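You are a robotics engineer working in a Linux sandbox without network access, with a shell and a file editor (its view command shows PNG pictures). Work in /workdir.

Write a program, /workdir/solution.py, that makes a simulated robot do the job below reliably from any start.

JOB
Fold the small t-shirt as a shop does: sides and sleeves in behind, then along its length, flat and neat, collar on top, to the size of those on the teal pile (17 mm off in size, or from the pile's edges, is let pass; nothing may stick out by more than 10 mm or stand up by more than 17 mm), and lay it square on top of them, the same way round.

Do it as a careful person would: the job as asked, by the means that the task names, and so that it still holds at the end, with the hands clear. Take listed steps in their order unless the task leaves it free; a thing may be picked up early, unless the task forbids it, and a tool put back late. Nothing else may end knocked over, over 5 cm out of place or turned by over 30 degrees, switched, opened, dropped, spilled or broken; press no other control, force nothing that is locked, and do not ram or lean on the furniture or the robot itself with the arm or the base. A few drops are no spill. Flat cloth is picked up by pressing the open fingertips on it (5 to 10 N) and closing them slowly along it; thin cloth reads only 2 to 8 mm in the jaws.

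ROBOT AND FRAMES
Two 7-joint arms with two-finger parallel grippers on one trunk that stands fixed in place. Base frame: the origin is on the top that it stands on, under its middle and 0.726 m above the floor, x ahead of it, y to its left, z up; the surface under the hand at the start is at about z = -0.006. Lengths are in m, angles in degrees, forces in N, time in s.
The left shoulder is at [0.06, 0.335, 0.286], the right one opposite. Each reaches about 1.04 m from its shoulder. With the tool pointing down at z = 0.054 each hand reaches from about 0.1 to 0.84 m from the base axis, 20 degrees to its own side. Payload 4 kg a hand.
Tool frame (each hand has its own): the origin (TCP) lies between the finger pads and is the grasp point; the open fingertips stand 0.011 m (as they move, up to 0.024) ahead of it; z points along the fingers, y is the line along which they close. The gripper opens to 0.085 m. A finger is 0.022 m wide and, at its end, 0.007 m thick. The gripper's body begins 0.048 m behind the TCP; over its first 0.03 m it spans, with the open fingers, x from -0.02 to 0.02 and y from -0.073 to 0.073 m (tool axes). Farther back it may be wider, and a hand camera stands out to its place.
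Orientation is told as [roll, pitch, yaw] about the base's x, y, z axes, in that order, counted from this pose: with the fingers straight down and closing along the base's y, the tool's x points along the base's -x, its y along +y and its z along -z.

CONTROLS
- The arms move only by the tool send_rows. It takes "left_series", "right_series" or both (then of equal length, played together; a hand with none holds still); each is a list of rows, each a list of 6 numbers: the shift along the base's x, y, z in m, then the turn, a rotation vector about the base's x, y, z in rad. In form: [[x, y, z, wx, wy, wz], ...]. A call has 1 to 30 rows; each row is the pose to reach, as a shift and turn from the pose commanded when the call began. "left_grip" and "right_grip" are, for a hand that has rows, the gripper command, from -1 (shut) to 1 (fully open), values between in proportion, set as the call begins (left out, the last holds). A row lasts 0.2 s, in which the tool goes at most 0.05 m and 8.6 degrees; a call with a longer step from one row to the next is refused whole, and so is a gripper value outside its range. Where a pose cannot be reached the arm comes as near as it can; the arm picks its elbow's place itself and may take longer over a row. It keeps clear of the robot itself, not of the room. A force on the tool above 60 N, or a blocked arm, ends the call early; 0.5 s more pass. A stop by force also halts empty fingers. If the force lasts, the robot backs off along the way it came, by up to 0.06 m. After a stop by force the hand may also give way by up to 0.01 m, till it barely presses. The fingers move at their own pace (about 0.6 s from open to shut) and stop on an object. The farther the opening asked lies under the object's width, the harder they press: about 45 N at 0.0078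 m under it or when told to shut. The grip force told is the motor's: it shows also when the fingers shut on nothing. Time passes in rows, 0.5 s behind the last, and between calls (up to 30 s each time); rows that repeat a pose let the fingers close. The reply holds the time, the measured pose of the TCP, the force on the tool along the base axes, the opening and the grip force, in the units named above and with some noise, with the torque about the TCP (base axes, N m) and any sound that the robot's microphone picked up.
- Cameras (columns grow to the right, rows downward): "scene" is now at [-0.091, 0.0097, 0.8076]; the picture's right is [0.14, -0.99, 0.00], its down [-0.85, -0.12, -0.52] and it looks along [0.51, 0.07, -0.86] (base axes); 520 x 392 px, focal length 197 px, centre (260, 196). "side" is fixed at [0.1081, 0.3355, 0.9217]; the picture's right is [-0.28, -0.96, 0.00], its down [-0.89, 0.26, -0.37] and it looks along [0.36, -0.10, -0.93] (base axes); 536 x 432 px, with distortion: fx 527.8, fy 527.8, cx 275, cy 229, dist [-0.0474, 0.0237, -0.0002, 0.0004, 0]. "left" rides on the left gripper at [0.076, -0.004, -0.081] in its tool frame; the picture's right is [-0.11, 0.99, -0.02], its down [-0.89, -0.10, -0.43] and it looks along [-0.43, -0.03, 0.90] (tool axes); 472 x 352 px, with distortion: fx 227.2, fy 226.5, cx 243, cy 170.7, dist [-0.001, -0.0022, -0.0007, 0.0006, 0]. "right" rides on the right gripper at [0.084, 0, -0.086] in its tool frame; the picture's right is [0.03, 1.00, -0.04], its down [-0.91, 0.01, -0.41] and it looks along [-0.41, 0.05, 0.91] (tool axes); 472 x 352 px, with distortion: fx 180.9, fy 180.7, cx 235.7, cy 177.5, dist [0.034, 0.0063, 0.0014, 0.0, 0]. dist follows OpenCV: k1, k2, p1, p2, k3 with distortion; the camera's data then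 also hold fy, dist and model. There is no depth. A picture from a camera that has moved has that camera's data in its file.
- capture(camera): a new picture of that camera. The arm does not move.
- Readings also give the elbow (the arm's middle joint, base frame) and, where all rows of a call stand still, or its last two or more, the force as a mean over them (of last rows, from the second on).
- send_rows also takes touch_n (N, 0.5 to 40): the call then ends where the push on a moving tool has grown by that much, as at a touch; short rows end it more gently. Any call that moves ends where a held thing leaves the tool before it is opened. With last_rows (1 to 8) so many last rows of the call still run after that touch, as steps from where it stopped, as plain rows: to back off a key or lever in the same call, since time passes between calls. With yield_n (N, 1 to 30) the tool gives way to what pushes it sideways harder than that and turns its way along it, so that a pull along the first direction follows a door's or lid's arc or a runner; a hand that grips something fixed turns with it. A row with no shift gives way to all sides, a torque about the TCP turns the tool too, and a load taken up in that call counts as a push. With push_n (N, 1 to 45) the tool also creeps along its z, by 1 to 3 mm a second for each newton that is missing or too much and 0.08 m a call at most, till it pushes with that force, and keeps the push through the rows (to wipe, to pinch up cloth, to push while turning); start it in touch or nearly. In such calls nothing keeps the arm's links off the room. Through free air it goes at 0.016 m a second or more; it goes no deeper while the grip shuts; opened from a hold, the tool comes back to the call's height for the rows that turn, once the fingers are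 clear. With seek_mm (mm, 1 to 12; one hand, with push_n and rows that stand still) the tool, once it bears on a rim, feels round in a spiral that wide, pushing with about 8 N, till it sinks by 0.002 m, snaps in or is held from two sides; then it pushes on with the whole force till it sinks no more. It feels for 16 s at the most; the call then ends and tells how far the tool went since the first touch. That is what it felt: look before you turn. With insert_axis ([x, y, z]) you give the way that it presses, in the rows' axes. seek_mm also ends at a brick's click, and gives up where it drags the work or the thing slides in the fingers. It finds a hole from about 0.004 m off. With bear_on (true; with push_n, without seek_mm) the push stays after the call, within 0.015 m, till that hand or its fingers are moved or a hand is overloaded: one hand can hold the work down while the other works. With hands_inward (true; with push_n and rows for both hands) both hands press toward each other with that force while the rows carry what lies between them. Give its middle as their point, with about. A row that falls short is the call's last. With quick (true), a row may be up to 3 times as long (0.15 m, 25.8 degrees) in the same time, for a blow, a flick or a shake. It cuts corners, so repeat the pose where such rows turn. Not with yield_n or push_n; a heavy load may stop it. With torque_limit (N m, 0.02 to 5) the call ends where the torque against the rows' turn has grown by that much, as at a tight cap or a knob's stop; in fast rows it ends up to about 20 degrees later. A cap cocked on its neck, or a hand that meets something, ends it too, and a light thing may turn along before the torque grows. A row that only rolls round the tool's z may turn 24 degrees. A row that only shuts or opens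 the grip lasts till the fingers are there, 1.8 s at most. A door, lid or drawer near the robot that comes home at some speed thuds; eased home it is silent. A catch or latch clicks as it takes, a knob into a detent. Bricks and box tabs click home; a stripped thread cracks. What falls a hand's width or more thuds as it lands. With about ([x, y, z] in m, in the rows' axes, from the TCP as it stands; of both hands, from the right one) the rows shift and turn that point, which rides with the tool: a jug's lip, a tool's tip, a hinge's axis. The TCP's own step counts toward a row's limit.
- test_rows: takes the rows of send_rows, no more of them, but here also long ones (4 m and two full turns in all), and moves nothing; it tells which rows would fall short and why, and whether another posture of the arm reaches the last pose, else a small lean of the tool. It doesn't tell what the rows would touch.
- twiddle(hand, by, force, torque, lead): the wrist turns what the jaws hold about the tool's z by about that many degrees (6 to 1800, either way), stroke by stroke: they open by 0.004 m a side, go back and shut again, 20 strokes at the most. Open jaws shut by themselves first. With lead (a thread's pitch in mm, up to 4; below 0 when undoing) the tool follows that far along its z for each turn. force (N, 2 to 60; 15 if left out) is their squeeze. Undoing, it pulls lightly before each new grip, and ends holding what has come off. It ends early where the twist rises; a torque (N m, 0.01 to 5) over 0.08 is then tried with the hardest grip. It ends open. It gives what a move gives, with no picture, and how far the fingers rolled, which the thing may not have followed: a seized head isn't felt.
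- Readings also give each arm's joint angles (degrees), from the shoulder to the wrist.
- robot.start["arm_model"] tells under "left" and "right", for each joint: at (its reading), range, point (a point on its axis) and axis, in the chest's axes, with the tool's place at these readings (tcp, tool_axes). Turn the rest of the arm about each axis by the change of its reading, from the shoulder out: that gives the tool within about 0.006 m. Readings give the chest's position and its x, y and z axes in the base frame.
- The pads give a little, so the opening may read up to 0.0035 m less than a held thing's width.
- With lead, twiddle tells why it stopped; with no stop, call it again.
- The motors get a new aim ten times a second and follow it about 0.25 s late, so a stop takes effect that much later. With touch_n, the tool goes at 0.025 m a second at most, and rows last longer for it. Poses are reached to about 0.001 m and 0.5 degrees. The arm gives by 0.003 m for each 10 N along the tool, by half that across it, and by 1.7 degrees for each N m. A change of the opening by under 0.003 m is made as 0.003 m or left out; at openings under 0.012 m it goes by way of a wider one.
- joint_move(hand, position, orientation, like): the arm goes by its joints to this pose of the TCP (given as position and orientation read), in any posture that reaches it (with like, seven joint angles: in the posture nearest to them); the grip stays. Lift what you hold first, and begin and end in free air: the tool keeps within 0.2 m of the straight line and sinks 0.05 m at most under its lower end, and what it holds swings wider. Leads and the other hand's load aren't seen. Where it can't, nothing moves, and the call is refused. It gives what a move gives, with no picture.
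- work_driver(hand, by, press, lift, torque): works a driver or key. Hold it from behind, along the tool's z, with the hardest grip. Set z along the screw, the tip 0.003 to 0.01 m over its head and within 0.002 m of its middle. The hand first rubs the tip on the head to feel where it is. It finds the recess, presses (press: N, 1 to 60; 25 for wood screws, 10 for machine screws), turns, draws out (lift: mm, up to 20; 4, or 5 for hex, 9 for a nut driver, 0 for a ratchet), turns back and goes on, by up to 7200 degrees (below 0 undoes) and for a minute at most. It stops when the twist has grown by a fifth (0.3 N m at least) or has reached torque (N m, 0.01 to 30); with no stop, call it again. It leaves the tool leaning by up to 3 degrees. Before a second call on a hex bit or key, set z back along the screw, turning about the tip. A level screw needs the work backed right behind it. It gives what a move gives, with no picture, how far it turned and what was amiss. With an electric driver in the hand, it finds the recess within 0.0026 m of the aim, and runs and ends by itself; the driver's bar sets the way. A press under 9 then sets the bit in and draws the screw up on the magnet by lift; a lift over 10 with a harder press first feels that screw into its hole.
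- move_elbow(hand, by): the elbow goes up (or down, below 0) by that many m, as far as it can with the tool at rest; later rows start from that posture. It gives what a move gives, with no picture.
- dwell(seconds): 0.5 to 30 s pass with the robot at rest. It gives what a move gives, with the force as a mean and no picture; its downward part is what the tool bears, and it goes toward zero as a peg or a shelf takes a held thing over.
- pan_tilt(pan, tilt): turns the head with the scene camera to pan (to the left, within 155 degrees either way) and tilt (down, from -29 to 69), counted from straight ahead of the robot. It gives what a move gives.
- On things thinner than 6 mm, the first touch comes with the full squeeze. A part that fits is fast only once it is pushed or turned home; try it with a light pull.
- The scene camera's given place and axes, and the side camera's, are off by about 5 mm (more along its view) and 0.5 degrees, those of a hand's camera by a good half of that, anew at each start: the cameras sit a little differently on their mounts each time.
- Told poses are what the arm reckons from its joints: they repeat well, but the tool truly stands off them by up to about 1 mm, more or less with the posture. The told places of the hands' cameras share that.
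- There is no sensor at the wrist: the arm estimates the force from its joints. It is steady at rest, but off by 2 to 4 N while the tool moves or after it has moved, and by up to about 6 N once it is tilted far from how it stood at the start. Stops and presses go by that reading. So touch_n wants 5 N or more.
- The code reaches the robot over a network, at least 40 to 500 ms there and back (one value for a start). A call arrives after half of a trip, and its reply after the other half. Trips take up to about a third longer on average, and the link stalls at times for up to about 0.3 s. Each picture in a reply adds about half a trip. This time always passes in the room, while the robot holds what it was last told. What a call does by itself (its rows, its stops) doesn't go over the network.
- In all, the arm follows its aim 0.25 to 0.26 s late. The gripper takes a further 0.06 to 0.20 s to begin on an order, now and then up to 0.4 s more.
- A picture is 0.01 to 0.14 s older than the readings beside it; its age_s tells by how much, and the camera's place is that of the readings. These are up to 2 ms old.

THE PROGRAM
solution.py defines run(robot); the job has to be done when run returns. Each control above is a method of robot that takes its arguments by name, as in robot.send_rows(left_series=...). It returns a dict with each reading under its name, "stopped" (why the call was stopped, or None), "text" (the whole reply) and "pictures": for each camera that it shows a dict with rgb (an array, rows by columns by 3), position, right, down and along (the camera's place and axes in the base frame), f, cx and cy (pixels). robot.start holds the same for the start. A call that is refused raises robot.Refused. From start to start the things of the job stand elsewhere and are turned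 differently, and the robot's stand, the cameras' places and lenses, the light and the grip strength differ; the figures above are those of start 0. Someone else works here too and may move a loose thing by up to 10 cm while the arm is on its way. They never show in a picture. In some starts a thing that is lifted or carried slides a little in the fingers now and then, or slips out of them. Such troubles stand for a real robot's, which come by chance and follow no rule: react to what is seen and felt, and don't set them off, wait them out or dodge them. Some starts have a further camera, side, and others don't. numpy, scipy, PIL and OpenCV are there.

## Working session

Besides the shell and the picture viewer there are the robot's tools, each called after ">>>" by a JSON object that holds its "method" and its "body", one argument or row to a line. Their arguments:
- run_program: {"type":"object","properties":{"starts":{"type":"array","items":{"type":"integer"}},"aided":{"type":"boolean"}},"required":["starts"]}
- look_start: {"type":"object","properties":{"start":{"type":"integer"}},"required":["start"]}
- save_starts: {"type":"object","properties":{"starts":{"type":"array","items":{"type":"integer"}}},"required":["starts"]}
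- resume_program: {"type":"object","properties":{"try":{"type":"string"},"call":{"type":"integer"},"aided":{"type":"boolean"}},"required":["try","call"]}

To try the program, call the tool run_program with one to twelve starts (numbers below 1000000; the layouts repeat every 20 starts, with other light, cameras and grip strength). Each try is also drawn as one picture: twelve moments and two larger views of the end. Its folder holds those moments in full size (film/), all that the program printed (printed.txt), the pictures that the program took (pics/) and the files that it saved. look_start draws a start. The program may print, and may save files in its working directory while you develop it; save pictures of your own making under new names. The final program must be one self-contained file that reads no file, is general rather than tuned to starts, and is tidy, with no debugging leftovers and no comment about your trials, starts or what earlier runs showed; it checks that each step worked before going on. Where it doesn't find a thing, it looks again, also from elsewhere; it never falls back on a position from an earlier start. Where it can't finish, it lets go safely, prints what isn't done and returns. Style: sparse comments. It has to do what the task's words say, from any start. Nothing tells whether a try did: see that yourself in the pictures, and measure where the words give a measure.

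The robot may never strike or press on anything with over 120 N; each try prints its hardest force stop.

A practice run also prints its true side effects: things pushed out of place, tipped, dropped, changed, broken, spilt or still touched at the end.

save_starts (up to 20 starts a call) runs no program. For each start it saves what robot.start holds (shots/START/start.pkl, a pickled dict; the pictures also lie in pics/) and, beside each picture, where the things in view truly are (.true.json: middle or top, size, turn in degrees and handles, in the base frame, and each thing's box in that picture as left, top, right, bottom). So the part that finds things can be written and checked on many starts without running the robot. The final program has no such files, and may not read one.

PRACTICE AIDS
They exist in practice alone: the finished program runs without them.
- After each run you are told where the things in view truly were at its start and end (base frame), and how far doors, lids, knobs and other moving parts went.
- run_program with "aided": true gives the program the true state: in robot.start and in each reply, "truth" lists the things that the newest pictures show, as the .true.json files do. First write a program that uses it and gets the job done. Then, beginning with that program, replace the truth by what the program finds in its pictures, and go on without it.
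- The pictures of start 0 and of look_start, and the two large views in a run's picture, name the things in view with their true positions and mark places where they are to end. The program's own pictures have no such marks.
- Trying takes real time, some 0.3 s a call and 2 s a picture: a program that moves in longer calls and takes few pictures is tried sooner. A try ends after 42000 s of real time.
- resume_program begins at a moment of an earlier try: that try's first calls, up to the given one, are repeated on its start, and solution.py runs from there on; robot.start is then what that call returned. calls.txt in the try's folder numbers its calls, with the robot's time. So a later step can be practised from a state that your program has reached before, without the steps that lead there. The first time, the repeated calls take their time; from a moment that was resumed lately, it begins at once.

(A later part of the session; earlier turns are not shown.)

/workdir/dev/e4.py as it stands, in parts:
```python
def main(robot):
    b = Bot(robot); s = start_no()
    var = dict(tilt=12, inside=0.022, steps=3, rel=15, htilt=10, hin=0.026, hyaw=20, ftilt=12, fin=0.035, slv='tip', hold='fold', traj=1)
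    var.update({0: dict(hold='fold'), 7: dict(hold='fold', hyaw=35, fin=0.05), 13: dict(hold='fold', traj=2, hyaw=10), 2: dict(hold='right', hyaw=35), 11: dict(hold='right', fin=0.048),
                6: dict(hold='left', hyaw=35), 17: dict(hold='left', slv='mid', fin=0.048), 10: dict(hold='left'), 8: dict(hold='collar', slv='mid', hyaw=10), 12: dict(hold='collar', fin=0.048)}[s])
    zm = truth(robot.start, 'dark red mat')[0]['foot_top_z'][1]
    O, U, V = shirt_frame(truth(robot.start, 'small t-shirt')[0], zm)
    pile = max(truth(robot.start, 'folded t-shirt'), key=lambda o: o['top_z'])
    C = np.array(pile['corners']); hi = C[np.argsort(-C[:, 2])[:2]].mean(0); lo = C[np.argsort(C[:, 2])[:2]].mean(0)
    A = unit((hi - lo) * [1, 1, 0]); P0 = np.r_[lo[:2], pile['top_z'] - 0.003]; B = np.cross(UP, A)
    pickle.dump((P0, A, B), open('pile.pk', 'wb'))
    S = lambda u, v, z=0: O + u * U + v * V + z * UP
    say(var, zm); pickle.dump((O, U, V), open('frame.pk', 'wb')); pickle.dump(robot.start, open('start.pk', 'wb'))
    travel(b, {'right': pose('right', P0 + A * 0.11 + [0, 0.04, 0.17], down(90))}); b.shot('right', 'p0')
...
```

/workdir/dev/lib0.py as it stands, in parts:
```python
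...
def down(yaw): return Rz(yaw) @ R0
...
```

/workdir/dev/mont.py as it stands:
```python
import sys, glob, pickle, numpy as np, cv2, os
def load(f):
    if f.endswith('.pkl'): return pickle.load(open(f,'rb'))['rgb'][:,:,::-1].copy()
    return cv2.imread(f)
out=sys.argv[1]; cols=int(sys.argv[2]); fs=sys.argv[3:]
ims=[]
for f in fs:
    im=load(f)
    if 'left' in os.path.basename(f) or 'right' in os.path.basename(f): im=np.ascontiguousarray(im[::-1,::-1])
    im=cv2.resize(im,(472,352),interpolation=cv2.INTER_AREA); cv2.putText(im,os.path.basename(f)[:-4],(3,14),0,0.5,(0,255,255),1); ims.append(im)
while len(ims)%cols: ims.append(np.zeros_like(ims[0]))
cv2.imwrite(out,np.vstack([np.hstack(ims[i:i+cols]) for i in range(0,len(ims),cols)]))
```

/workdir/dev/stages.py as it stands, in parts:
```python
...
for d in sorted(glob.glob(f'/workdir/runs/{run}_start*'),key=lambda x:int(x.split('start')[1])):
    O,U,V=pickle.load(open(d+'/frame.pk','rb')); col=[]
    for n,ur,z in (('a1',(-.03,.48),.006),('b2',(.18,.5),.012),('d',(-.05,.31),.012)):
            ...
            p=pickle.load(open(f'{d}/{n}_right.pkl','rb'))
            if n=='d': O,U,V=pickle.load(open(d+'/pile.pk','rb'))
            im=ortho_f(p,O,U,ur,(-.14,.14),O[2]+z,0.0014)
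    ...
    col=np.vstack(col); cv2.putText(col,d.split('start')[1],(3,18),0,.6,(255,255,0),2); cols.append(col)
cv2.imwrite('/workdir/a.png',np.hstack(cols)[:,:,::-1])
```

View /workdir/b.png

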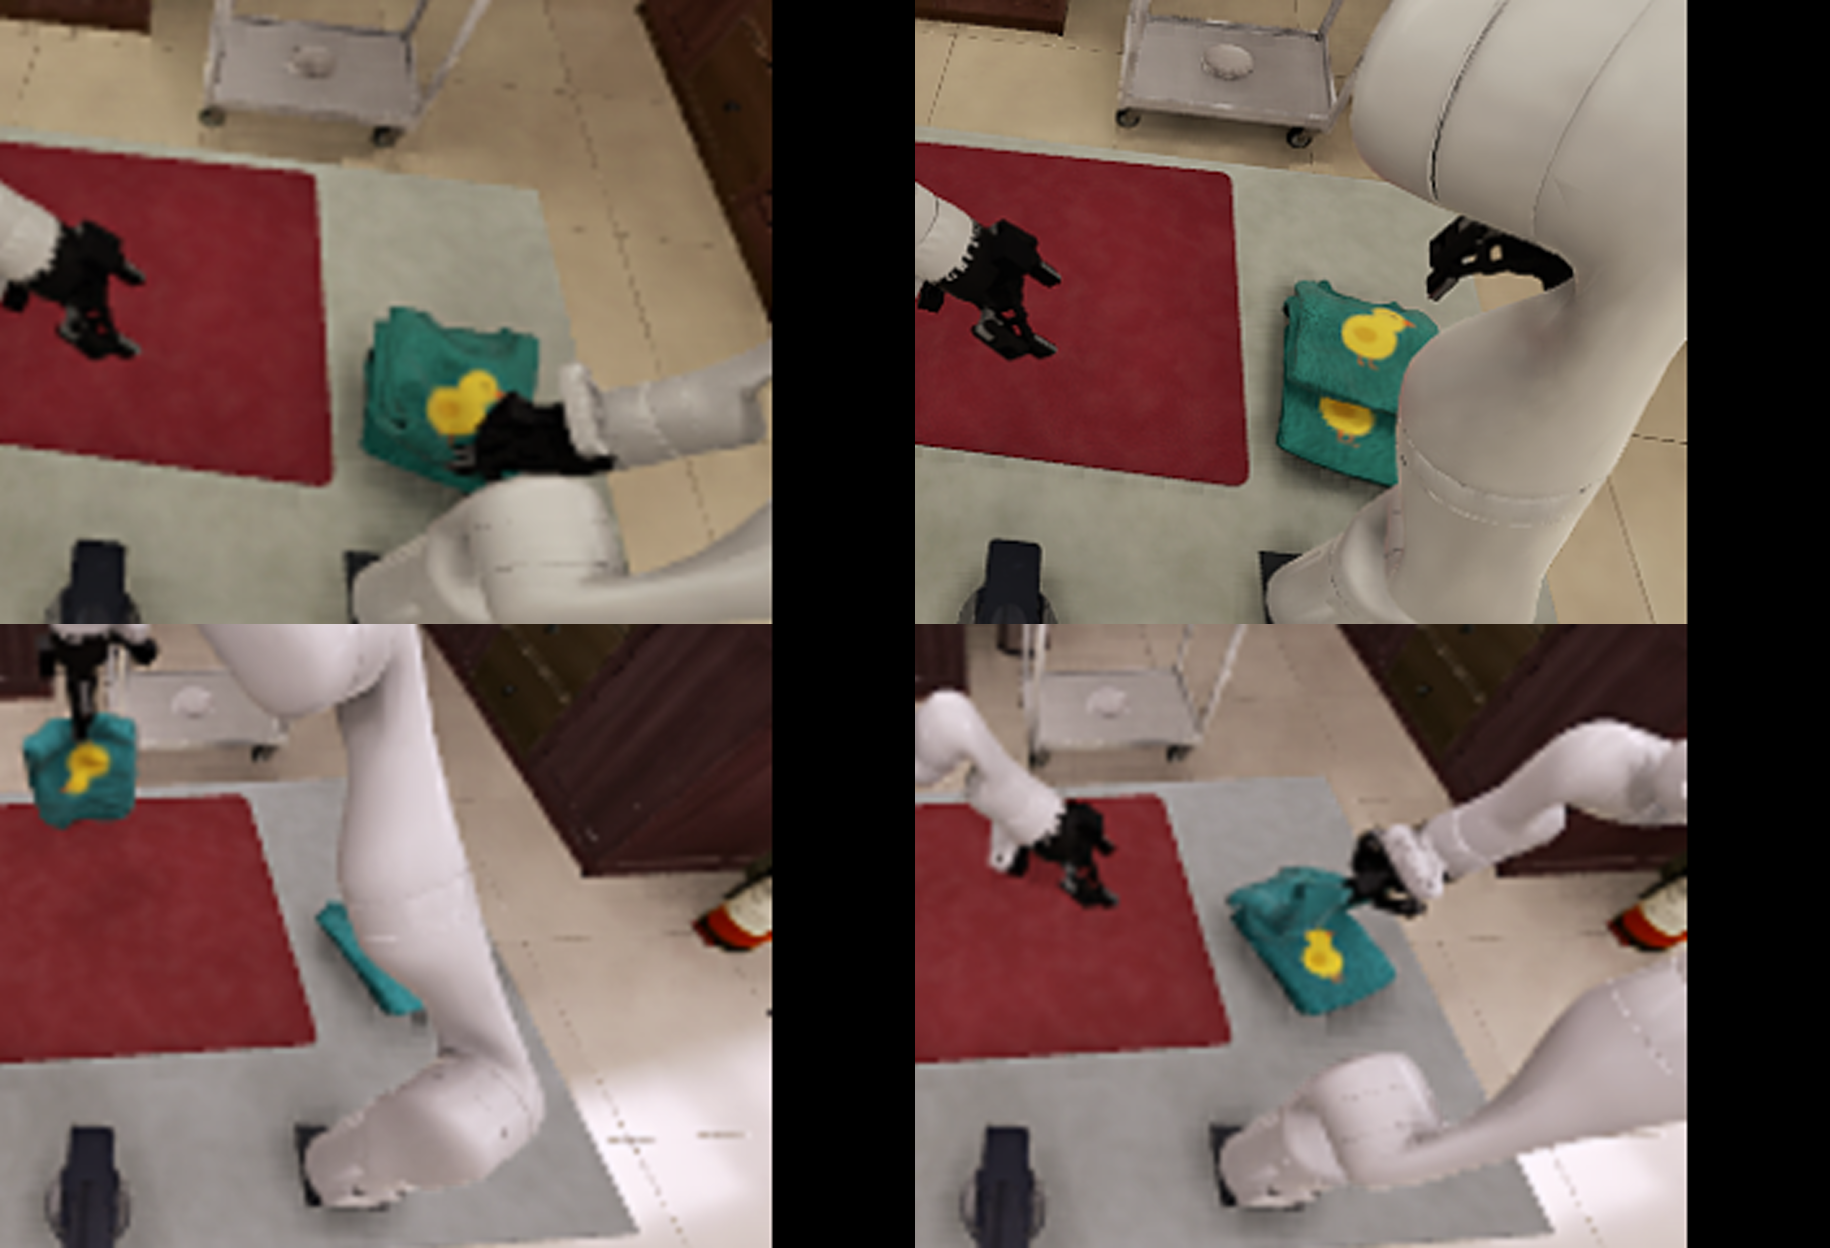

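```bash
cd /workdir && python3 dev/mont.py b.png 4 $(for s in 2 10 13; do echo runs/007_start$s/p0_right.pkl runs/007_start$s/v0_right.pkl runs/007_start$s/v1_right.pkl runs/007_start$s/v2_right.pkl; done); python3 - <<'E'
import pickle,json,numpy as np
from scipy.spatial.transform import Rotation as Rot
for s in range(20):
    st=pickle.load(open(f'shots/{s}/start.pkl','rb'))
    p=st['pictures']['right']; R=Rot.from_euler('xyz',st['right_orientation'],degrees=True).as_matrix()@np.diag([-1,1,-1.])
    T=json.load(open(f'shots/{s}/pics/000_scene.true.json'))['things']
    pl=[t for t in T if t['name']=='folded t-shirt']; pile=max(pl,key=lambda o:o['top_z']); C=np.array(pile['corners']); hi = C[np.argsort(-C[:, 2])[:2]].mean(0); lo = C[np.argsort(C[:, 2])[:2]].mean(0)
    sh=[t for t in T if t['name']=='small t-shirt'][0]
    print(s,np.round(st['left_position'],2),np.round(st['right_position'],2),round(st['left_joint angles'][6]),round(st['right_joint angles'][6]),'f',round(p['f']),np.round(R.T@p['along'],2),'pile',lo[:2].round(3),round(np.degrees(np.arctan2(*(hi-lo)[1::-1]))),len(pl),'sh',sh['centre'][:2])
print(list(p.keys()), list(st.keys()))
E
```

```text
0 [0.55 0.53 0.24] [ 0.38 -0.03  0.34] -138 135 f 181 [-0.41  0.05  0.91] pile [ 0.288 -0.378] 14 1 sh [0.431, 0.106]Traceback (most recent call last):
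  File "<stdin>", line 7, in <module>
ValueError: max() iterable argument is empty
```

View /workdir/b.png

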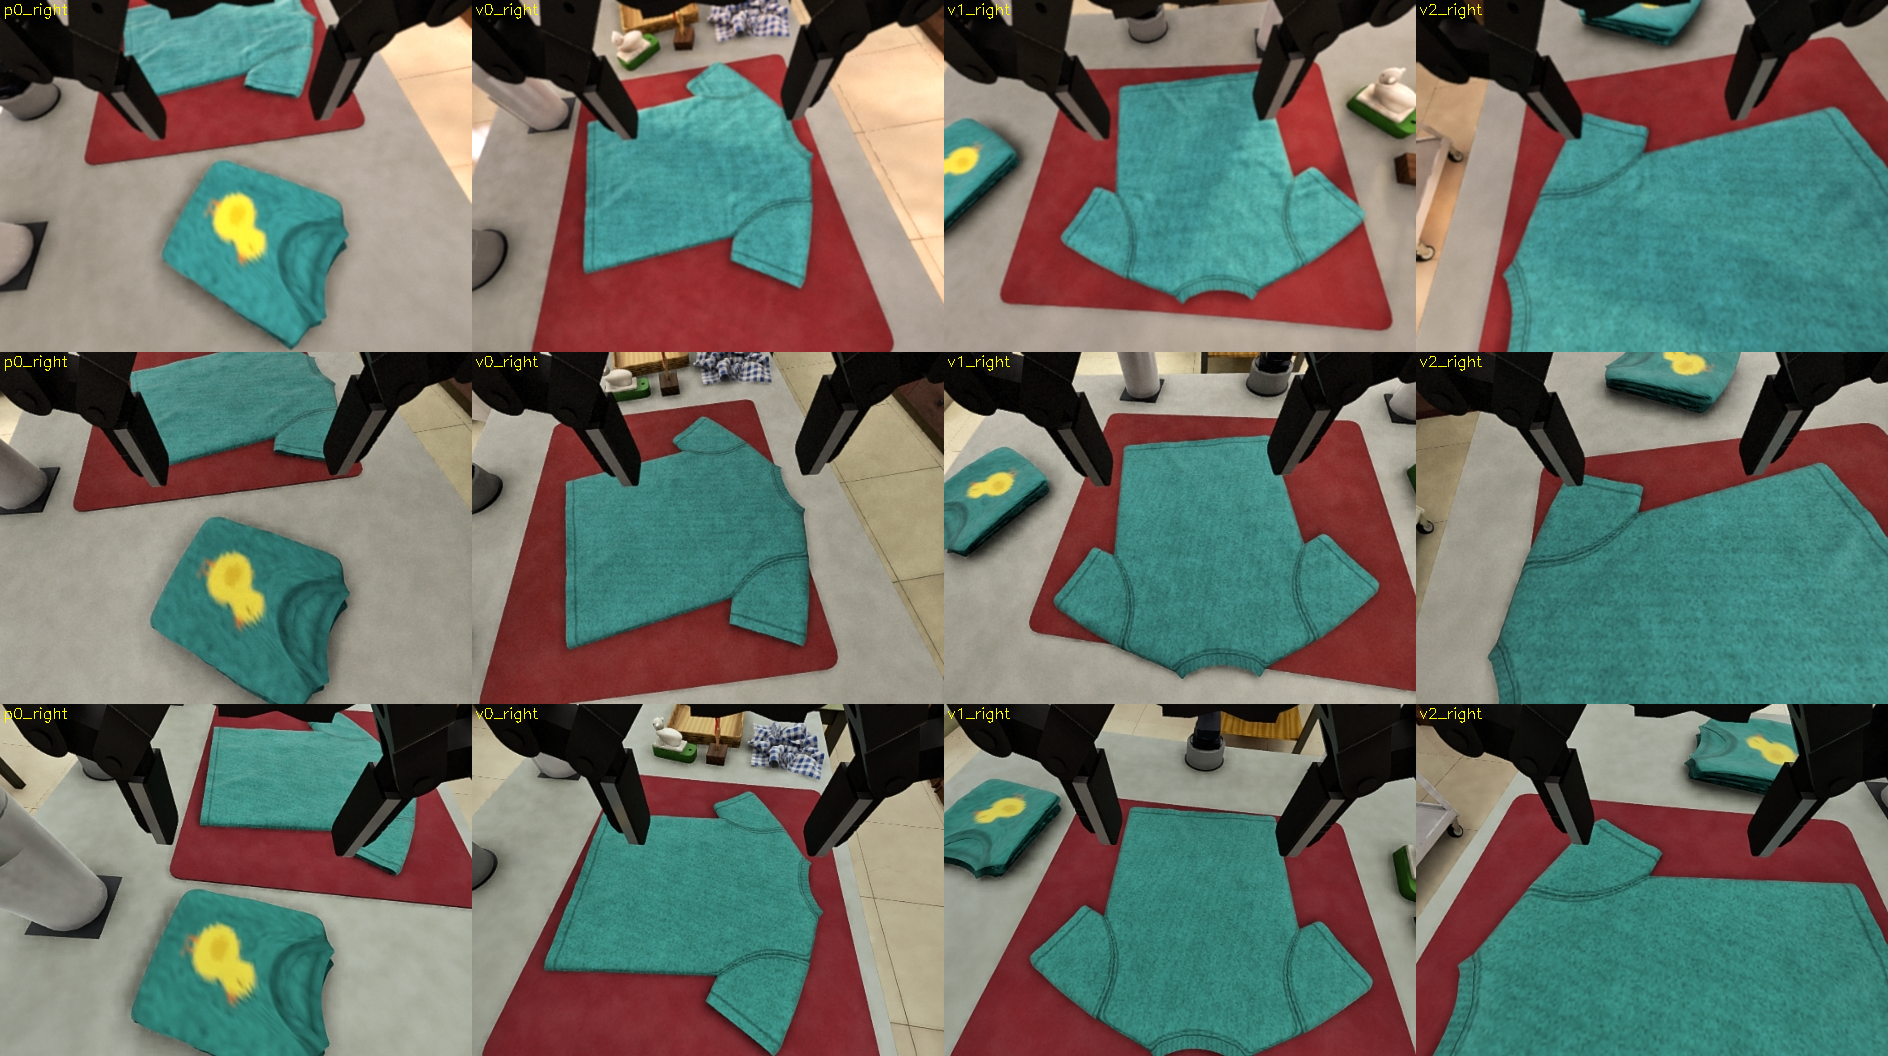

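```bash
cd /workdir && python3 - <<'E'
import pickle,json,glob,numpy as np
from scipy.spatial.transform import Rotation as Rot
for s in range(20):
    st=pickle.load(open(f'shots/{s}/start.pkl','rb'))
    p=st['pictures']['right']; R=Rot.from_euler('xyz',st['right_orientation'],degrees=True).as_matrix()@np.diag([-1,1,-1.])
    T=sum([json.load(open(f))['things'] for f in glob.glob(f'shots/{s}/pics/*.true.json')],[])
    pl=[t for t in T if t['name']=='folded t-shirt']
    if pl:
        pile=max(pl,key=lambda o:o['top_z']); C=np.array(pile['corners']); hi = C[np.argsort(-C[:, 2])[:2]].mean(0); lo = C[np.argsort(C[:, 2])[:2]].mean(0)
        a=np.degrees(np.arctan2(*(hi-lo)[1::-1])); d=lo[:2]-[.06,-.335]
        ps=(lo[:2].round(3),round(a),'r',round(np.hypot(*d),3),'rel',round(a-np.degrees(np.arctan2(d[1],d[0]))))
    else: ps=()
    sh=[t for t in T if t['name']=='small t-shirt'][0]
    print(s,np.round(st['left_position'],2),np.round(st['right_position'],2),round(st['left_joint angles'][6]),round(st['right_joint angles'][6]),'f',round(p['f']),np.round(R.T@p['along'],2),'pile',*ps,'sh',sh['centre'][:2])
print(list(p.keys()), list(st.keys()))
for j in st['arm_model']['right']['joints'] if 'joints' in st['arm_model']['right'] else [st['arm_model']['right']]: print(j)
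E
```

```text
0 [0.55 0.53 0.24] [ 0.38 -0.03  0.34] -138 135 f 181 [-0.41  0.05  0.91] pile [ 0.288 -0.378] 14 r 0.231 rel 24 sh [0.431, 0.106]
1 [0.46 0.29 0.26] [ 0.45 -0.11  0.32] 152 140 f 172 [-0.37  0.05  0.93] pile sh [0.395, 0.033]
2 [0.43 0.45 0.31] [ 0.38 -0.02  0.27] -146 135 f 203 [-0.4   0.07  0.91] pile [ 0.358 -0.28 ] -30 r 0.303 rel -40 sh [0.423, 0.158]
3 [0.49 0.25 0.29] [ 0.48 -0.26  0.33] 134 143 f 228 [-0.48 -0.03  0.88] pile [ 0.38  -0.522] 30 r 0.37 rel 60 sh [0.478, -0.011]
4 [0.47 0.27 0.23] [ 0.43 -0.16  0.26] 155 141 f 188 [-0.47 -0.02  0.88] pile [ 0.286 -0.399] -8 r 0.234 rel 8 sh [0.419, 0.006]
5 [0.47 0.28 0.28] [ 0.37 -0.09  0.34] 151 138 f 209 [-0.46  0.06  0.89] pile sh [0.424, 0.062]
6 [0.45 0.11 0.23] [ 0.44 -0.31  0.24] 138 138 f 211 [-0.43  0.03  0.9 ] pile [ 0.202 -0.511] -4 r 0.226 rel 48 sh [0.434, -0.099]
7 [0.44 0.14 0.3 ] [ 0.43 -0.17  0.32] 140 141 f 192 [-0.36 -0.05  0.93] pile [ 0.304 -0.528] 26 r 0.311 rel 65 sh [0.444, 0.017]
8 [0.46 0.29 0.29] [ 0.45 -0.1   0.29] 157 138 f 196 [-0.46  0.    0.89] pile [ 0.376 -0.392] -16 r 0.322 rel -5 sh [0.432, 0.025]
9 [0.44 0.14 0.32] [ 0.42 -0.2   0.33] 142 144 f 224 [-0.41  0.    0.91] pile [ 0.325 -0.436] -26 r 0.283 rel -5 sh [0.44, -0.026]
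10 [0.44 0.12 0.25] [ 0.49 -0.23  0.29] 138 141 f 214 [-0.44  0.04  0.9 ] pile [ 0.374 -0.497] -26 r 0.353 rel 1 sh [0.472, -0.092]
11 [0.48 0.39 0.24] [ 0.45 -0.09  0.26] -157 135 f 205 [-0.4   0.07  0.92] pile [ 0.315 -0.336] -1 r 0.255 rel -1 sh [0.466, 0.079]
12 [0.5  0.21 0.24] [ 0.5  -0.21  0.24] 138 141 f 214 [-0.4  -0.04  0.92] pile [ 0.364 -0.414] -12 r 0.315 rel 3 sh [0.477, 0.001]
13 [0.47 0.28 0.29] [ 0.44 -0.12  0.24] 151 138 f 216 [-0.49  0.01  0.87] pile [ 0.204 -0.391] -12 r 0.155 rel 9 sh [0.452, 0.011]
14 [0.53 0.53 0.28] [ 0.38 -0.02  0.32] -137 134 f 184 [-0.5   0.06  0.87] pile [ 0.403 -0.314] 11 r 0.344 rel 7 sh [0.408, 0.099]
15 [0.39 0.25 0.33] [ 0.45 -0.08  0.25] 142 158 f 178 [-0.4  -0.01  0.92] pile [ 0.452 -0.499] 61 r 0.425 rel 84 sh [0.428, 0.056]
16 [0.49 0.24 0.33] [ 0.49 -0.24  0.33] 139 143 f 221 [-0.49 -0.02  0.87] pile [ 0.445 -0.344] -62 r 0.385 rel -61 sh [0.47, -0.027]
17 [0.44 0.14 0.33] [ 0.48 -0.25  0.24] 142 139 f 176 [-0.43  0.02  0.9 ] pile [ 0.327 -0.381] -60 r 0.271 rel -50 sh [0.411, -0.018]
18 [0.42 0.19 0.34] [ 0.49 -0.23  0.29] 132 141 f 207 [-0.38  0.03  0.93] pile [ 0.17  -0.473] 3 r 0.176 rel 54 sh [0.421, -0.018]
19 [0.49 0.23 0.25] [ 0.44 -0.14  0.34] 151 142 f 228 [-0.39  0.01  0.92] pile [ 0.199 -0.457] 19 r 0.185 rel 61 sh [0.457, -0.002]
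['position', 'right', 'down', 'along', 'f', 'cx', 'cy', 'fy', 'dist', 'model', 'age_s', 'rgb'] ['stopped', 'text', 'clock', 'left_position', 'left_orientation', 'left_contact_force', 'left_ft_torque', 'left_grip_width', 'left_grasp_force', 'left_joint angles', 'left_elbow', 'right_position', 'right_orientation', 'right_contact_force', 'right_ft_torque', 'right_grip_width', 'right_grasp_force', 'right_joint angles', 'right_elbow', 'chest position', 'chest axes', 'head pan, tilt', 'pictures', 'arm_model']
{'at': [-1.96, 19.14, -40.09, 81.53, 12.31, 83.71, 142.14], 'range': [[-175.0, 175.0], [-126.0, 126.0], [-175.0, 175.0], [2.0, 145.0], [-175.0, 175.0], [-117.0, 117.0], [-175.0, 175.0]], 'point': [[0.06, -0.33, -0.1283], [0.0598, -0.3354, 0.0], [0.1285, -0.3441, 0.1988], [0.1938, -0.3415, 0.3989], [0.3536, -0.2092, 0.3775], [0.4366, -0.1444, 0.366], [0.4366, -0.1443, 0.1985]], 'axis': [[0.0, 0.0, 1.0], [0.0343, 0.9994, 0.0], [-0.3277, 0.0112, -0.9447], [-0.5819, 0.7854, 0.2112], [-0.7845, -0.6105, 0.109], [-0.6142, 0.7891, -0.0008], [-0.0009, 0.0003, 1.0]], 'slides': [False, False, False, False, False, False, False], 'tcp': [0.4368, -0.1443, 0.0565], 'tool_axes': [[-1.0, -0.0005, -0.0009], [-0.0005, 1.0, -0.0003], [0.0009, -0.0003, -1.0]]}
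```

```bash
mkdir -p /workdir/src && cd /workdir && cat > src/a_geom.py <<'E'
"""Folds the small t-shirt and lays it on the pile.

The shirt lies face down. Both hands fold its sides in and bring the hem up to the collar;
the right hand then lifts it by the fold, turns it face up and lays it on the pile.
"""
import cv2
import numpy as np
from scipy.optimize import least_squares
from scipy.spatial import cKDTree
from scipy.spatial.transform import Rotation as Rot

UP = np.array([0.0, 0.0, 1.0])
TOOL_DOWN = np.diag([-1.0, 1.0, -1.0])
OTHER = {'left': 'right', 'right': 'left'}
SIDE = {'left': 1, 'right': -1}
OPEN = 0.085
TIP = 0.024               # TCP to the ends of the nearly shut fingers
HAND = 0.3335             # wrist to fingertips
REACH = (0.265, 0.705)    # usable distance from shoulder to wrist


class GiveUp(Exception):
    pass


def unit(v):
    v = np.asarray(v, float)
    return v / np.linalg.norm(v)


def turn(axis, degrees):
    return Rot.from_rotvec(unit(axis) * np.radians(degrees)).as_matrix()


def bearing(v):
    return np.degrees(np.arctan2(v[1], v[0]))


def fractions(n):
    return np.arange(1, n + 1) / n


def tool_axes(x, tilt=0.0, toward=None):
    """Fingers down with the tool's x as given, then tilted about it to point toward a side."""
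    x = unit(x)
    z = unit(x * x[2] - UP)
    if tilt:
        z = turn(x, tilt * np.sign(np.cross(x, z) @ toward)) @ z
    return np.stack([x, np.cross(z, x), z], 1)


class Frame:
    """Level axes on a shirt: u runs toward the collar, v to the left of that."""

    def __init__(self, origin, u):
        self.origin = np.array(origin, float)
        self.u = unit([u[0], u[1], 0.0])
        self.v = np.cross(UP, self.u)

    def at(self, u, v, z=0.0):
        return self.origin + u * self.u + v * self.v + z * UP

    def of(self, points):
        return (points - self.origin) @ self.u, (points - self.origin) @ self.v

E
cat > src/b_vision.py <<'E'

def square(n):
    return np.ones((n, n), np.uint8)


class View:
    """A picture with its camera's place, corrected by a shift and a turn in the camera's axes."""
    FINE = 3

    def __init__(self, picture, correction=np.zeros(6)):
        self.picture = picture
        self.rgb = cv2.GaussianBlur(np.asarray(picture['rgb'], np.float32), (0, 0), 0.8)
        self.focal = np.array([picture['f'], picture.get('fy') or picture['f']], float)
        self.centre = np.array([picture['cx'], picture['cy']], float)
        self.dist = np.array(picture.get('dist', np.zeros(5)), float)
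        self.correct(correction)
        dark = cv2.morphologyEx((self.rgb.max(2) < 42).astype(np.uint8), cv2.MORPH_OPEN, square(5))
        dark[[0, -1]] = dark[:, [0, -1]] = 1
        self.blocked = cv2.dilate(dark, square(11)) > 0
        self.borders = self.cloth_borders()

    def correct(self, correction):
        axes = np.array([self.picture[k] for k in ('right', 'down', 'along')], float).T
        self.place = np.array(self.picture['position'], float) + axes @ correction[:3]
        self.axes = axes @ Rot.from_rotvec(correction[3:]).as_matrix()

    def pixels(self, points):
        d = (np.asarray(points) - self.place) @ self.axes
        x, y = (d[..., k] / np.maximum(d[..., 2], 1e-3) for k in (0, 1))
        k1, k2, p1, p2, k3 = self.dist
        r2 = np.minimum(x * x + y * y, 4.0)
        gain = 1 + k1 * r2 + k2 * r2 ** 2 + k3 * r2 ** 3
        bent = [x * gain + 2 * p1 * x * y + p2 * (r2 + 2 * x * x), y * gain + p1 * (r2 + 2 * y * y) + 2 * p2 * x * y]
        return np.stack(bent, -1) * self.focal + self.centre

    def points(self, pixels, z):
        """Where the rays through these pixels meet the level z."""
        bent = (np.reshape(pixels, (-1, 1, 2)) - self.centre) / self.focal
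        rays = np.c_[cv2.undistortPoints(bent, np.eye(3), self.dist)[:, 0], np.ones(len(bent))] @ self.axes.T
        return self.place + rays * ((z - self.place[2]) / np.minimum(rays[:, 2:], -0.05))

    def sample(self, image, pixels):
        column, row = np.clip(np.round(pixels), 0, np.array(image.shape[1::-1]) - 1).astype(int).T
        return image[row, column]

    def sees(self, points):
        return ~self.sample(self.blocked, self.pixels(points))

    def cloth_borders(self):
        """The borders of all teal patches, each set halfway between the colours on its two sides."""
        n = self.FINE
        r, g, b = cv2.split(cv2.resize(self.rgb, None, fx=n, fy=n))
        teal = ((np.minimum(g, 1.2 * b) - r) / (g + r + 20) > 0.15).astype(np.uint8)
        teal = cv2.morphologyEx(teal, cv2.MORPH_OPEN, square(3 * n))
        tint = (g + b) / 2 - r
        halfway = (cv2.dilate(tint, square(7 * n)) + cv2.erode(tint, square(7 * n))) / 2
        mask = cv2.erode(teal, square(5 * n)) | (cv2.dilate(teal, square(5 * n)) & (tint > halfway))
        mask = cv2.morphologyEx(mask, cv2.MORPH_OPEN, square(n))
        found = cv2.findContours(mask, cv2.RETR_EXTERNAL, cv2.CHAIN_APPROX_NONE)[0]
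        return [(c[:, 0] + 0.5) / n - 0.5 for c in found if cv2.contourArea(c) > 100 * n * n]

    def patches(self, z):
        return [Patch(self, border, z) for border in self.borders]

    def patch_at(self, point, within=0.12):
        """The sizeable patch that covers this point or comes nearest to it, if any."""
        found = [p for p in self.patches(point[2]) if p.area > 0.008 and p.depth(point) > -within]
        return max(found, key=lambda p: p.depth(point), default=None)


class Patch:
    """A teal patch of a view, laid on a level. Its edge leaves out what the fingers or the frame cut."""

    def __init__(self, view, border, z):
        self.view, self.border, self.z = view, border, z
        self.free = ~view.sample(view.blocked, border)
        self.outline = view.points(border, z)
        self.edge = self.outline[self.free]
        self.polygon = self.outline[:, :2].astype(np.float32)
        m = cv2.moments(self.polygon)
        self.area = m['m00']
        self.middle = np.array([m['m10'] / max(self.area, 1e-9), m['m01'] / max(self.area, 1e-9), z])

    def depth(self, point):
        return cv2.pointPolygonTest(self.polygon, (float(point[0]), float(point[1])), True)

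    def print_place(self):
        """The middle of the yellow print, if it shows."""
        r, g, b = cv2.split(self.view.rgb)
        inside = cv2.fillPoly(np.zeros(r.shape, np.uint8), [np.round(self.border).astype(np.int32)], 1)
        rows, columns = np.nonzero((inside > 0) & (np.minimum(r, g) > 1.5 * b + 20))
        if len(rows) < 0.01 * inside.sum():
            return None
        return self.view.points(np.c_[columns, rows], self.z).mean(0)


def calibrate(patches, z):
    """The correction of the hand camera that makes several views of one flat outline agree."""
    def misfit(x):
        correction = x * [0.003, 0.003, 0.005, 0.005, 0.005, 0.005]
        for p in patches:
            p.view.correct(correction)
        outlines = [p.view.points(p.border, z) for p in patches]
        gaps = []
        for p, a in zip(patches, outlines):
            tree = cKDTree(a)
            normals = np.cross(np.roll(a, 9, 0) - np.roll(a, -9, 0), UP)
            normals /= np.linalg.norm(normals, axis=1, keepdims=True) + 1e-9
            for q, b in zip(patches, outlines):
                if q is not p:
                    if (p, q) not in pairs:
                        distance, near = tree.query(b)
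                        keep = np.flatnonzero(q.free & p.free[near] & (distance < limit))[::8]
                        pairs[p, q] = near[keep], keep
                    near, keep = pairs[p, q]
                    gaps.append(((b[keep] - a[near]) * normals[near]).sum(1))
        return np.r_[np.concatenate(gaps) / 0.005, x]

    x = np.zeros(6)
    for limit in (0.025, 0.012, 0.005, 0.003):
        pairs = {}
        x = least_squares(misfit, x).x
    misfit(x)
    return x * [0.003, 0.003, 0.005, 0.005, 0.005, 0.005]


def mirror_axis(edge, middle):
    """The level direction about which an outline is most nearly symmetric."""
    tree = cKDTree(edge)

    def misfit(angle):
        frame = Frame(middle, turn(UP, angle)[:, 0])
        v = frame.of(edge[::10])[1]
        return np.minimum(tree.query(edge[::10] - 2 * v[:, None] * frame.v)[0], 0.04).mean()

    return turn(UP, min(range(0, 180, 2), key=misfit))[:, 0]


def straight(x, y):
    """Slope and offset of the line that most of the points follow."""
    if len(x) < 10 or np.ptp(x) < 0.02:
        raise Unseen
    line = np.array([0.0, np.median(y)])
    for scale in (0.02, 0.008, 0.003, 0.002):
        line = np.polyfit(x, y, 1, w=1 / (1 + ((y - np.polyval(line, x)) / scale) ** 2))
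    return line


class Unseen(Exception):
    pass


def squared_up(frame, edge, near, far):
    """The frame moved to the middle of the straight end, along the sides as they run from near to far."""
    for _ in range(3):
        u, v = frame.of(edge)
        band = (u > near) & (u < far)
        left, right = (straight(u[band & (s * v > 0)], v[band & (s * v > 0)]) for s in (1, -1))
        slope, offset = (left + right) / 2
        width = np.polyval(left - right, (near + far) / 2)
        end = (u < (near + far) / 2) & (abs(v - offset) < 0.38 * width)
        start = np.polyval(straight(v[end], u[end]), offset)
        frame = Frame(frame.at(start, offset + slope * start), frame.u + slope * frame.v)
    return frame, width

E
cat > dev/tv.py <<'E'
import pickle,glob,time,sys
exec(open('/workdir/src/a_geom.py').read()+open('/workdir/src/b_vision.py').read())
np.set_printoptions(precision=1,suppress=True,linewidth=200)
for d in sorted(glob.glob('/workdir/runs/007_start*')):
    O,U,V=pickle.load(open(d+'/frame.pk','rb')); T=Frame(O,U); z=O[2]+0.002
    t=time.time()
    vs=[View(pickle.load(open(f'{d}/v{i}_right.pkl','rb'))) for i in range(3)]
    ps=[v.patch_at(T.at(.23,0,.002)) for v in vs]
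    def meas(edge,mid):
        ax=mirror_axis(edge,mid); f=Frame(mid,ax); u,v=f.of(edge)
        if u[abs(v).argmax()]<0: f=Frame(mid,-ax); u,v=f.of(edge)
        f,w=squared_up(Frame(f.at(u.min(),0),f.u),edge,.03,.22); u,v=f.of(edge)
        return np.r_[np.array(T.of(f.origin))*1e3,bearing(f.u)-bearing(T.u),np.array([w,u.max(),u[v.argmax()],v.max(),u[v.argmin()],v.min()])*1e3]
    m0=meas(ps[1].edge,ps[1].middle)
    c=calibrate(ps,z)
    ps=[v.patch_at(T.at(.23,0,.002)) for v in vs]
    print(d[-7:],c[:3]*1e3,np.degrees(c[3:]),m0[:4],meas(ps[1].edge,ps[1].middle),meas(np.vstack([p.edge for p in ps]),ps[1].middle)[:4],round(time.time()-t,1))
E
python3 dev/tv.py
```

```text
_start0 [-0.3  0.4  6.7] [ 0.3 -0.   0.2] [ -8.8   0.6  -0.2 334.9] [  -1.     0.7   -0.4  328.1  448.   332.7  258.1  334.3 -257.7] [ -0.3  -0.5  -0.1 328. ] 0.5
start10 [ 2.3 -0.2  7.2] [ 0.3 -0.2  0.1] [ -9.9   2.2  -0.  335.7] [  -2.1    0.5   -0.1  328.6  448.5  334.2  258.6  334.1 -257.6] [ -1.3  -0.5   0.1 328.8] 0.5
start11 [-2.6  0.9  8.3] [-0.  -0.1 -0.2] [ -6.8  -2.5  -0.1 336.3] [  -3.5   -1.     0.1  329.8  450.9  334.8  259.5  336.2 -258.4] [ -2.8  -2.5   0.4 329.4] 0.5
start12 [0.5 2.  4.6] [ 0.2 -0.   0.2] [ -5.8  -0.8   0.1 332.9] [  -2.4   -1.     0.   328.6  449.1  334.6  258.5  335.9 -257.7] [ -1.6  -2.1   0.2 328.3] 0.6
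start13 [2.6 0.2 8.4] [ 0.2 -0.2 -0. ] [ -5.9  -0.8  -0.  334.7] [   0.    -2.6   -0.1  327.4  436.9  331.9  257.9  333.5 -256.7] [  0.7  -3.4   0.  327.5] 0.5
start17 [-0.4  2.2  9.3] [-0.2 -0.1 -0.4] [ -2.2  -1.4   0.  335.6] [  -3.8   -1.8    0.3  330.1  451.3  335.9  259.6  336.7 -258.8] [ -2.8  -3.9   0.8 329.3] 0.5
_start2 [1.5 0.1 3.7] [0.1 0.  0.2] [ -5.6   1.2   0.1 333. ] [  -2.7   -0.6   -0.1  329.6  450.5  336.1  257.7  336.1 -259.2] [ -2.1  -2.2   0.3 329.2] 0.5
_start6 [0.9 1.7 3.4] [-0.1 -0.1 -0. ] [ -0.8  -1.6   0.2 329.6] [  -2.7   -1.4    0.1  328.   448.5  334.2  257.7  334.9 -257.6] [ -2.   -1.7   0.1 328.4] 0.6
_start7 [-2.8  2.3  6.4] [-0.1  0.1 -0.2] [ -1.3  -2.8  -0.1 333. ] [  -2.3   -1.5    0.1  329.   448.4  335.3  257.7  334.5 -257.6] [ -1.2  -2.5   0.2 328.9] 0.5
_start8 [-2.3  0.5  4.5] [ 0.  -0.1 -0.2] [ -3.2  -3.9   0.2 332.1] [  -1.3   -1.3    0.3  328.7  448.9  333.6  258.9  334.9 -257.9] [ -0.7  -2.1   0.4 328.9] 0.5
```

```bash
cd /workdir && cat >> src/b_vision.py <<'E'

def folded_frame(patch):
    """Frame (from the middle of the fold), width and length of a folded shirt."""
    def raggedness(direction):
        u, v = Frame(patch.middle, direction).of(patch.edge)
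        end = (u > 0) & (abs(v) < 0.4 * np.ptp(v))
        return np.abs(u[end] - np.polyval(straight(v[end], u[end]), v[end])).mean()

    angle = cv2.minAreaRect(patch.polygon)[2]
    ends = [turn(UP, angle + 90 * k)[:, 0] for k in range(4)]
    emblem = patch.print_place()
    below = np.zeros(3) if emblem is None else patch.middle - emblem
    frame = Frame(patch.middle, max(ends, key=lambda d: raggedness(d) + 0.1 * below @ d))
    u = frame.of(patch.edge)[0]
    frame, width = squared_up(Frame(frame.at(u.min(), 0), frame.u), patch.edge, 0.12 * np.ptp(u), 0.8 * np.ptp(u))
    return frame, width, frame.of(patch.edge)[0].max()


def top_height(first, second, middle):
    """The level at which two views of a patterned top agree."""
    grid = np.arange(-0.06, 0.06, 0.002)
    pixels = first.pixels(np.array([middle + [x, y, 0] for x in grid for y in grid]))
    pixels = pixels[~first.sample(first.blocked, pixels)]
    colours = first.sample(first.rgb, pixels).sum(1)

    def likeness(z):
        there = second.pixels(first.points(pixels, z))
        seen = ~second.sample(second.blocked, there)
        return np.corrcoef(colours[seen], second.sample(second.rgb, there[seen]).sum(1))[0, 1] if seen.sum() > 300 else -1

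    score, z = max((likeness(z), z) for z in np.arange(-0.005, 0.12, 0.001))
    if score < 0.5:
        raise Unseen
    return z

E
cat > dev/tp.py <<'E'
import pickle,glob,time,sys
exec(open('/workdir/src/a_geom.py').read()+open('/workdir/src/b_vision.py').read())
np.set_printoptions(precision=1,suppress=True,linewidth=200)
ims=[]
for d in sorted(glob.glob('/workdir/runs/007_start*')):
    O,U,V=pickle.load(open(d+'/frame.pk','rb')); T=Frame(O,U); z=O[2]+0.004
    vs=[View(pickle.load(open(f'{d}/v{i}_right.pkl','rb'))) for i in range(3)]
    c=calibrate([v.patch_at(T.at(.23,0,.004)) for v in vs],z)
    P0,A,B=pickle.load(open(d+'/pile.pk','rb')); P=Frame(P0,A)
    v=View(pickle.load(open(f'{d}/p0_right.pkl','rb')),c); p=v.patch_at(P.at(.1,0))
    try: zt=top_height(v,vs[1],p.middle)
    except Unseen: zt=np.nan
    p=v.patch_at(P.at(.1,0,-.005))
    f,w,l=folded_frame(p)
    rag=[]
    for k in range(4):
        u,vv=Frame(p.middle,turn(UP,90*k)@f.u).of(p.edge); end=(u>0)&(abs(vv)<.4*np.ptp(vv)); rag.append(np.abs(u[end]-np.polyval(straight(vv[end],u[end]),vv[end])).mean())
    print(d[-7:],round((zt-P0[2])*1e3,1),np.array(P.of(f.origin))*1e3,round(bearing(f.u)-bearing(A),1),np.array([w,l])*1e3,np.array(rag)*1e3,np.array(f.of(p.print_place()))*1e3,round(p.free.mean(),2))
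    us,vv=np.meshgrid(np.arange(.25,-.03,-.001),np.arange(.12,-.12,-.001),indexing='ij')
    uv=v.pixels(f.at(us[...,None],vv[...,None])).astype(np.float32); im=cv2.remap(v.picture['rgb'],uv[...,0],uv[...,1],cv2.INTER_CUBIC)
    a,b=f.of(p.edge[::6]); im[np.clip(((.25-a)*1e3).round().astype(int),0,279),np.clip(((.12-b)*1e3).round().astype(int),0,239)]=(255,0,0); ims.append(im)
cv2.imwrite('/workdir/a.png',cv2.resize(np.vstack([np.hstack(ims[:5]),np.hstack(ims[5:])])[...,::-1],None,fx=1.4,fy=1.4))
E
python3 dev/tp.py
```

```text
_start0 -5.0 [7.  4.4] -0.5 [176.1 212.2] [3.5 0.7 1.  0.5] [81.1  1.8] 1.0
start10 -5.0 [6.9 5.6] -0.5 [176.1 212.6] [3.5 0.7 1.  0.5] [81.5  1.3] 0.91
start11 -6.0 [7.  3.6] -0.0 [176.7 212.8] [3.6 0.7 1.1 0.5] [81.6  1.6] 1.0
start12 -6.0 [7.3 3.4] 0.0 [175.  211.2] [3.4 0.7 1.  0.6] [80.6  1.7] 1.0
start13 -6.0 [7.2 2.8] 0.6 [174.1 211.8] [3.3 0.7 0.9 0.5] [81.2  0.8] 0.78
start17 -5.0 [7.1 2.1] 0.7 [176.5 215. ] [3.8 0.7 1.  0.4] [81.8  1.5] 1.0
_start2 -6.0 [7.6 2.2] -0.1 [175.5 212.4] [3.5 0.7 1.  0.4] [81.4  1.2] 0.98
_start6 -6.0 [6.3 4.1] 0.0 [176.3 212.2] [3.6 0.8 1.  0.5] [81.1  1.7] 1.0
_start7 -4.0 [7.1 4.6] 0.1 [175.4 212.2] [3.4 0.7 1.1 0.5] [80.4  2.1] 1.0
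_start8 -7.0 [7.9 3.7] 0.2 [176.  212.2] [3.5 0.7 1.  0.4] [81.4  1. ] 0.98
```

View /workdir/a.png

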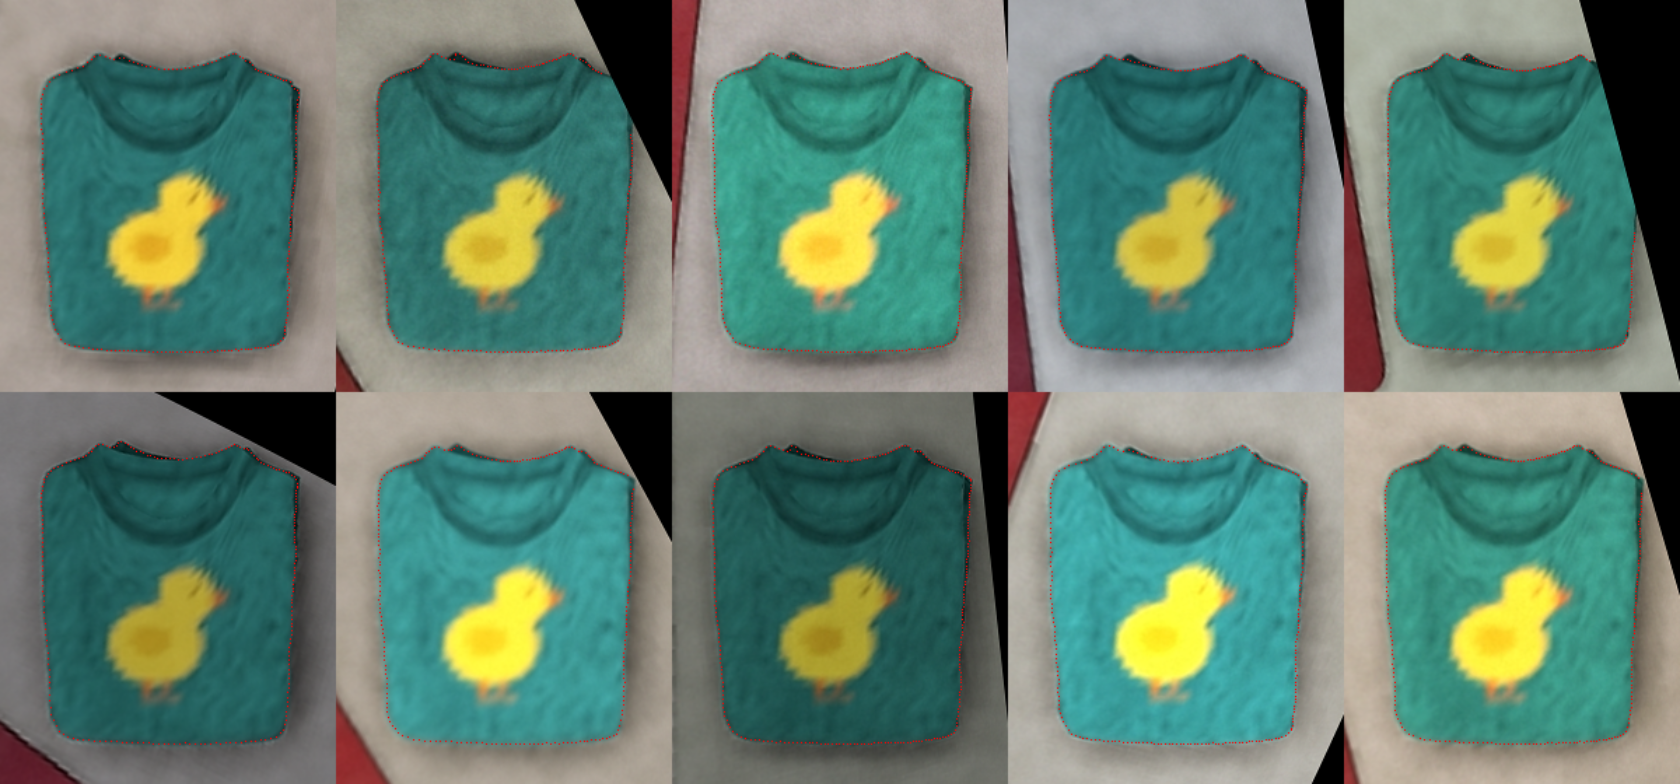

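```bash
cd /workdir && cat > dev/tm.py <<'E'
import pickle,glob,time,sys
exec(open('/workdir/src/a_geom.py').read()+open('/workdir/src/b_vision.py').read())
from scipy.ndimage import map_coordinates as mc
np.set_printoptions(precision=1,suppress=True,linewidth=200)
SC=np.array([0.003, 0.003, 0.005, 0.005, 0.005, 0.005])
def matcal(vs,mat):
    M=Frame(np.r_[mat['centre'][:2],mat['foot_top_z'][1]-0.001],turn(UP,mat['turn'])[:,0]); sx,sy=np.array(mat['size'][:2])/2
    px=[]
    for v in vs:
        v.correct(np.zeros(6))
        r,g,b=cv2.split(cv2.resize(v.rgb,None,fx=3,fy=3)); k=r-g; red=((r-g)/(r+g+20)>.25).astype(np.uint8)
        half=(cv2.dilate(k,square(21))+cv2.erode(k,square(21)))/2
        m=cv2.erode(red,square(15))|(cv2.dilate(red,square(15))&(k>half))
        c=np.vstack([c[:,0] for c in cv2.findContours(m,cv2.RETR_LIST,cv2.CHAIN_APPROX_NONE)[0] if len(c)>200]); c=((c+.5)/3-.5)[::8]
        c=c[~v.sample(v.blocked,c)]; a,b_=M.of(v.points(c,M.origin[2]))
        ok=((abs(abs(a)-sx)<.012)&(abs(b_)<sy-.04))|((abs(abs(b_)-sy)<.012)&(abs(a)<sx-.04))
        t=cv2.dilate((v.rgb[...,1]-v.rgb[...,0]>25).astype(np.uint8),square(13)); ok&=v.sample(t,c)==0
        px.append(c[ok])
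    def res(x):
        o=[]
        for v,c in zip(vs,px):
            v.correct(x*SC); a,b=M.of(v.points(c,M.origin[2])); o.append(np.maximum(abs(a)-sx,abs(b)-sy))
        return np.r_[np.concatenate(o)/.001,x]
    r=least_squares(res,np.zeros(6),loss='soft_l1'); res(r.x); return r.x*SC,np.median(abs(r.fun))
if __name__=='__main__':
  for d in sorted(glob.glob('/workdir/runs/007_start*')):
    O,U,V=pickle.load(open(d+'/frame.pk','rb')); T=Frame(O,U)
    st=pickle.load(open(d+'/start.pk','rb')); mat=[t for t in st['truth'] if t['name']=='dark red mat'][0]
    if d.endswith('t0'): print(mat)
    mat['turn']=mat.get('turn',mat.get('yaw',mat.get('turn_deg')))
    vs=[View(pickle.load(open(f'{d}/v{i}_right.pkl','rb'))) for i in range(3)]
    c=calibrate([v.patch_at(T.at(.23,0,.002)) for v in vs],O[2]+.002)
    ct,e=matcal(vs,mat)
    p=vs[1].patch_at(T.at(.23,0,.004)); f,w=squared_up(T,p.edge,.03,.22); u,v=f.of(p.edge)
    print(d[-7:],c[:3]*1e3,np.degrees(c[3:]),ct[:3]*1e3,np.degrees(ct[3:]),round(e,2),np.r_[T.of(f.origin),w,u.max(),v.max()]*1e3)
E
python3 dev/tm.py
```

```text
{'name': 'dark red mat', 'centre': [0.438, 0.126, -0.004], 'size': [0.6, 0.52, 0.004], 'yaw': -85.0, 'tilt': 0, 'foot_top_z': [-0.006, -0.002]}
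_start0 [-0.3  0.4  6.7] [ 0.3 -0.   0.2] [-1.6 -0.1 -0. ] [ 0.1  0.1 -0.1] 0.27 [ -4.5   0.6 332.3 454.  260.9]
start10 [ 2.3 -0.2  7.2] [ 0.3 -0.2  0.1] [ 2.5 -0.4  0.6] [ 0.1 -0.2 -0.3] 0.41 [ -5.7  -0.1 333.  454.6 262. ]
start11 [-2.6  0.9  8.3] [-0.  -0.1 -0.2] [-3.   1.2  2.9] [-0.1 -0.1  0.4] 0.73 [ -5.5   2.1 332.7 455.3 261.2]
start12 [0.5 2.  4.6] [ 0.2 -0.   0.2] [-1.6  1.4 -2.3] [0.  0.1 0.3] 0.2 [ -6.2   0.3 333.2 455.6 261.3]
start13 [2.6 0.2 8.4] [ 0.2 -0.2 -0. ] [ 2.3 -4.1 -0.4] [-0.4 -0.3 -0. ] 0.7 [ -3.9  -0.7 333.3 445.8 261. ]
start17 [-0.4  2.2  9.3] [-0.2 -0.1 -0.4] [-1.6  1.7  4.6] [-0.4 -0.1  0.1] 0.47 [ -5.5   1.1 332.4 455.  260.5]
_start2 [1.5 0.1 3.7] [0.1 0.  0.2] [-0.5 -0.5 -2.8] [-0.1  0.2  0.1] 0.36 [ -6.3  -0.2 333.7 456.5 260.1]
_start6 [0.9 1.7 3.4] [-0.1 -0.1 -0. ] [-0.   2.3 -4.4] [-0.1 -0.  -0.2] 0.68 [ -5.4  -1.4 332.7 454.8 261.4]
_start7 [-2.8  2.3  6.4] [-0.1  0.1 -0.2] [-4.7  1.2 -0.2] [-0.2  0.   0.4] 0.42 [ -4.4   2.6 332.8 454.  260. ]
_start8 [-2.3  0.5  4.5] [ 0.  -0.1 -0.2] [-7.   2.1 -2. ] [0.  0.2 0.6] 1.6 [ -4.3   2.2 332.3 454.4 260.3]
```

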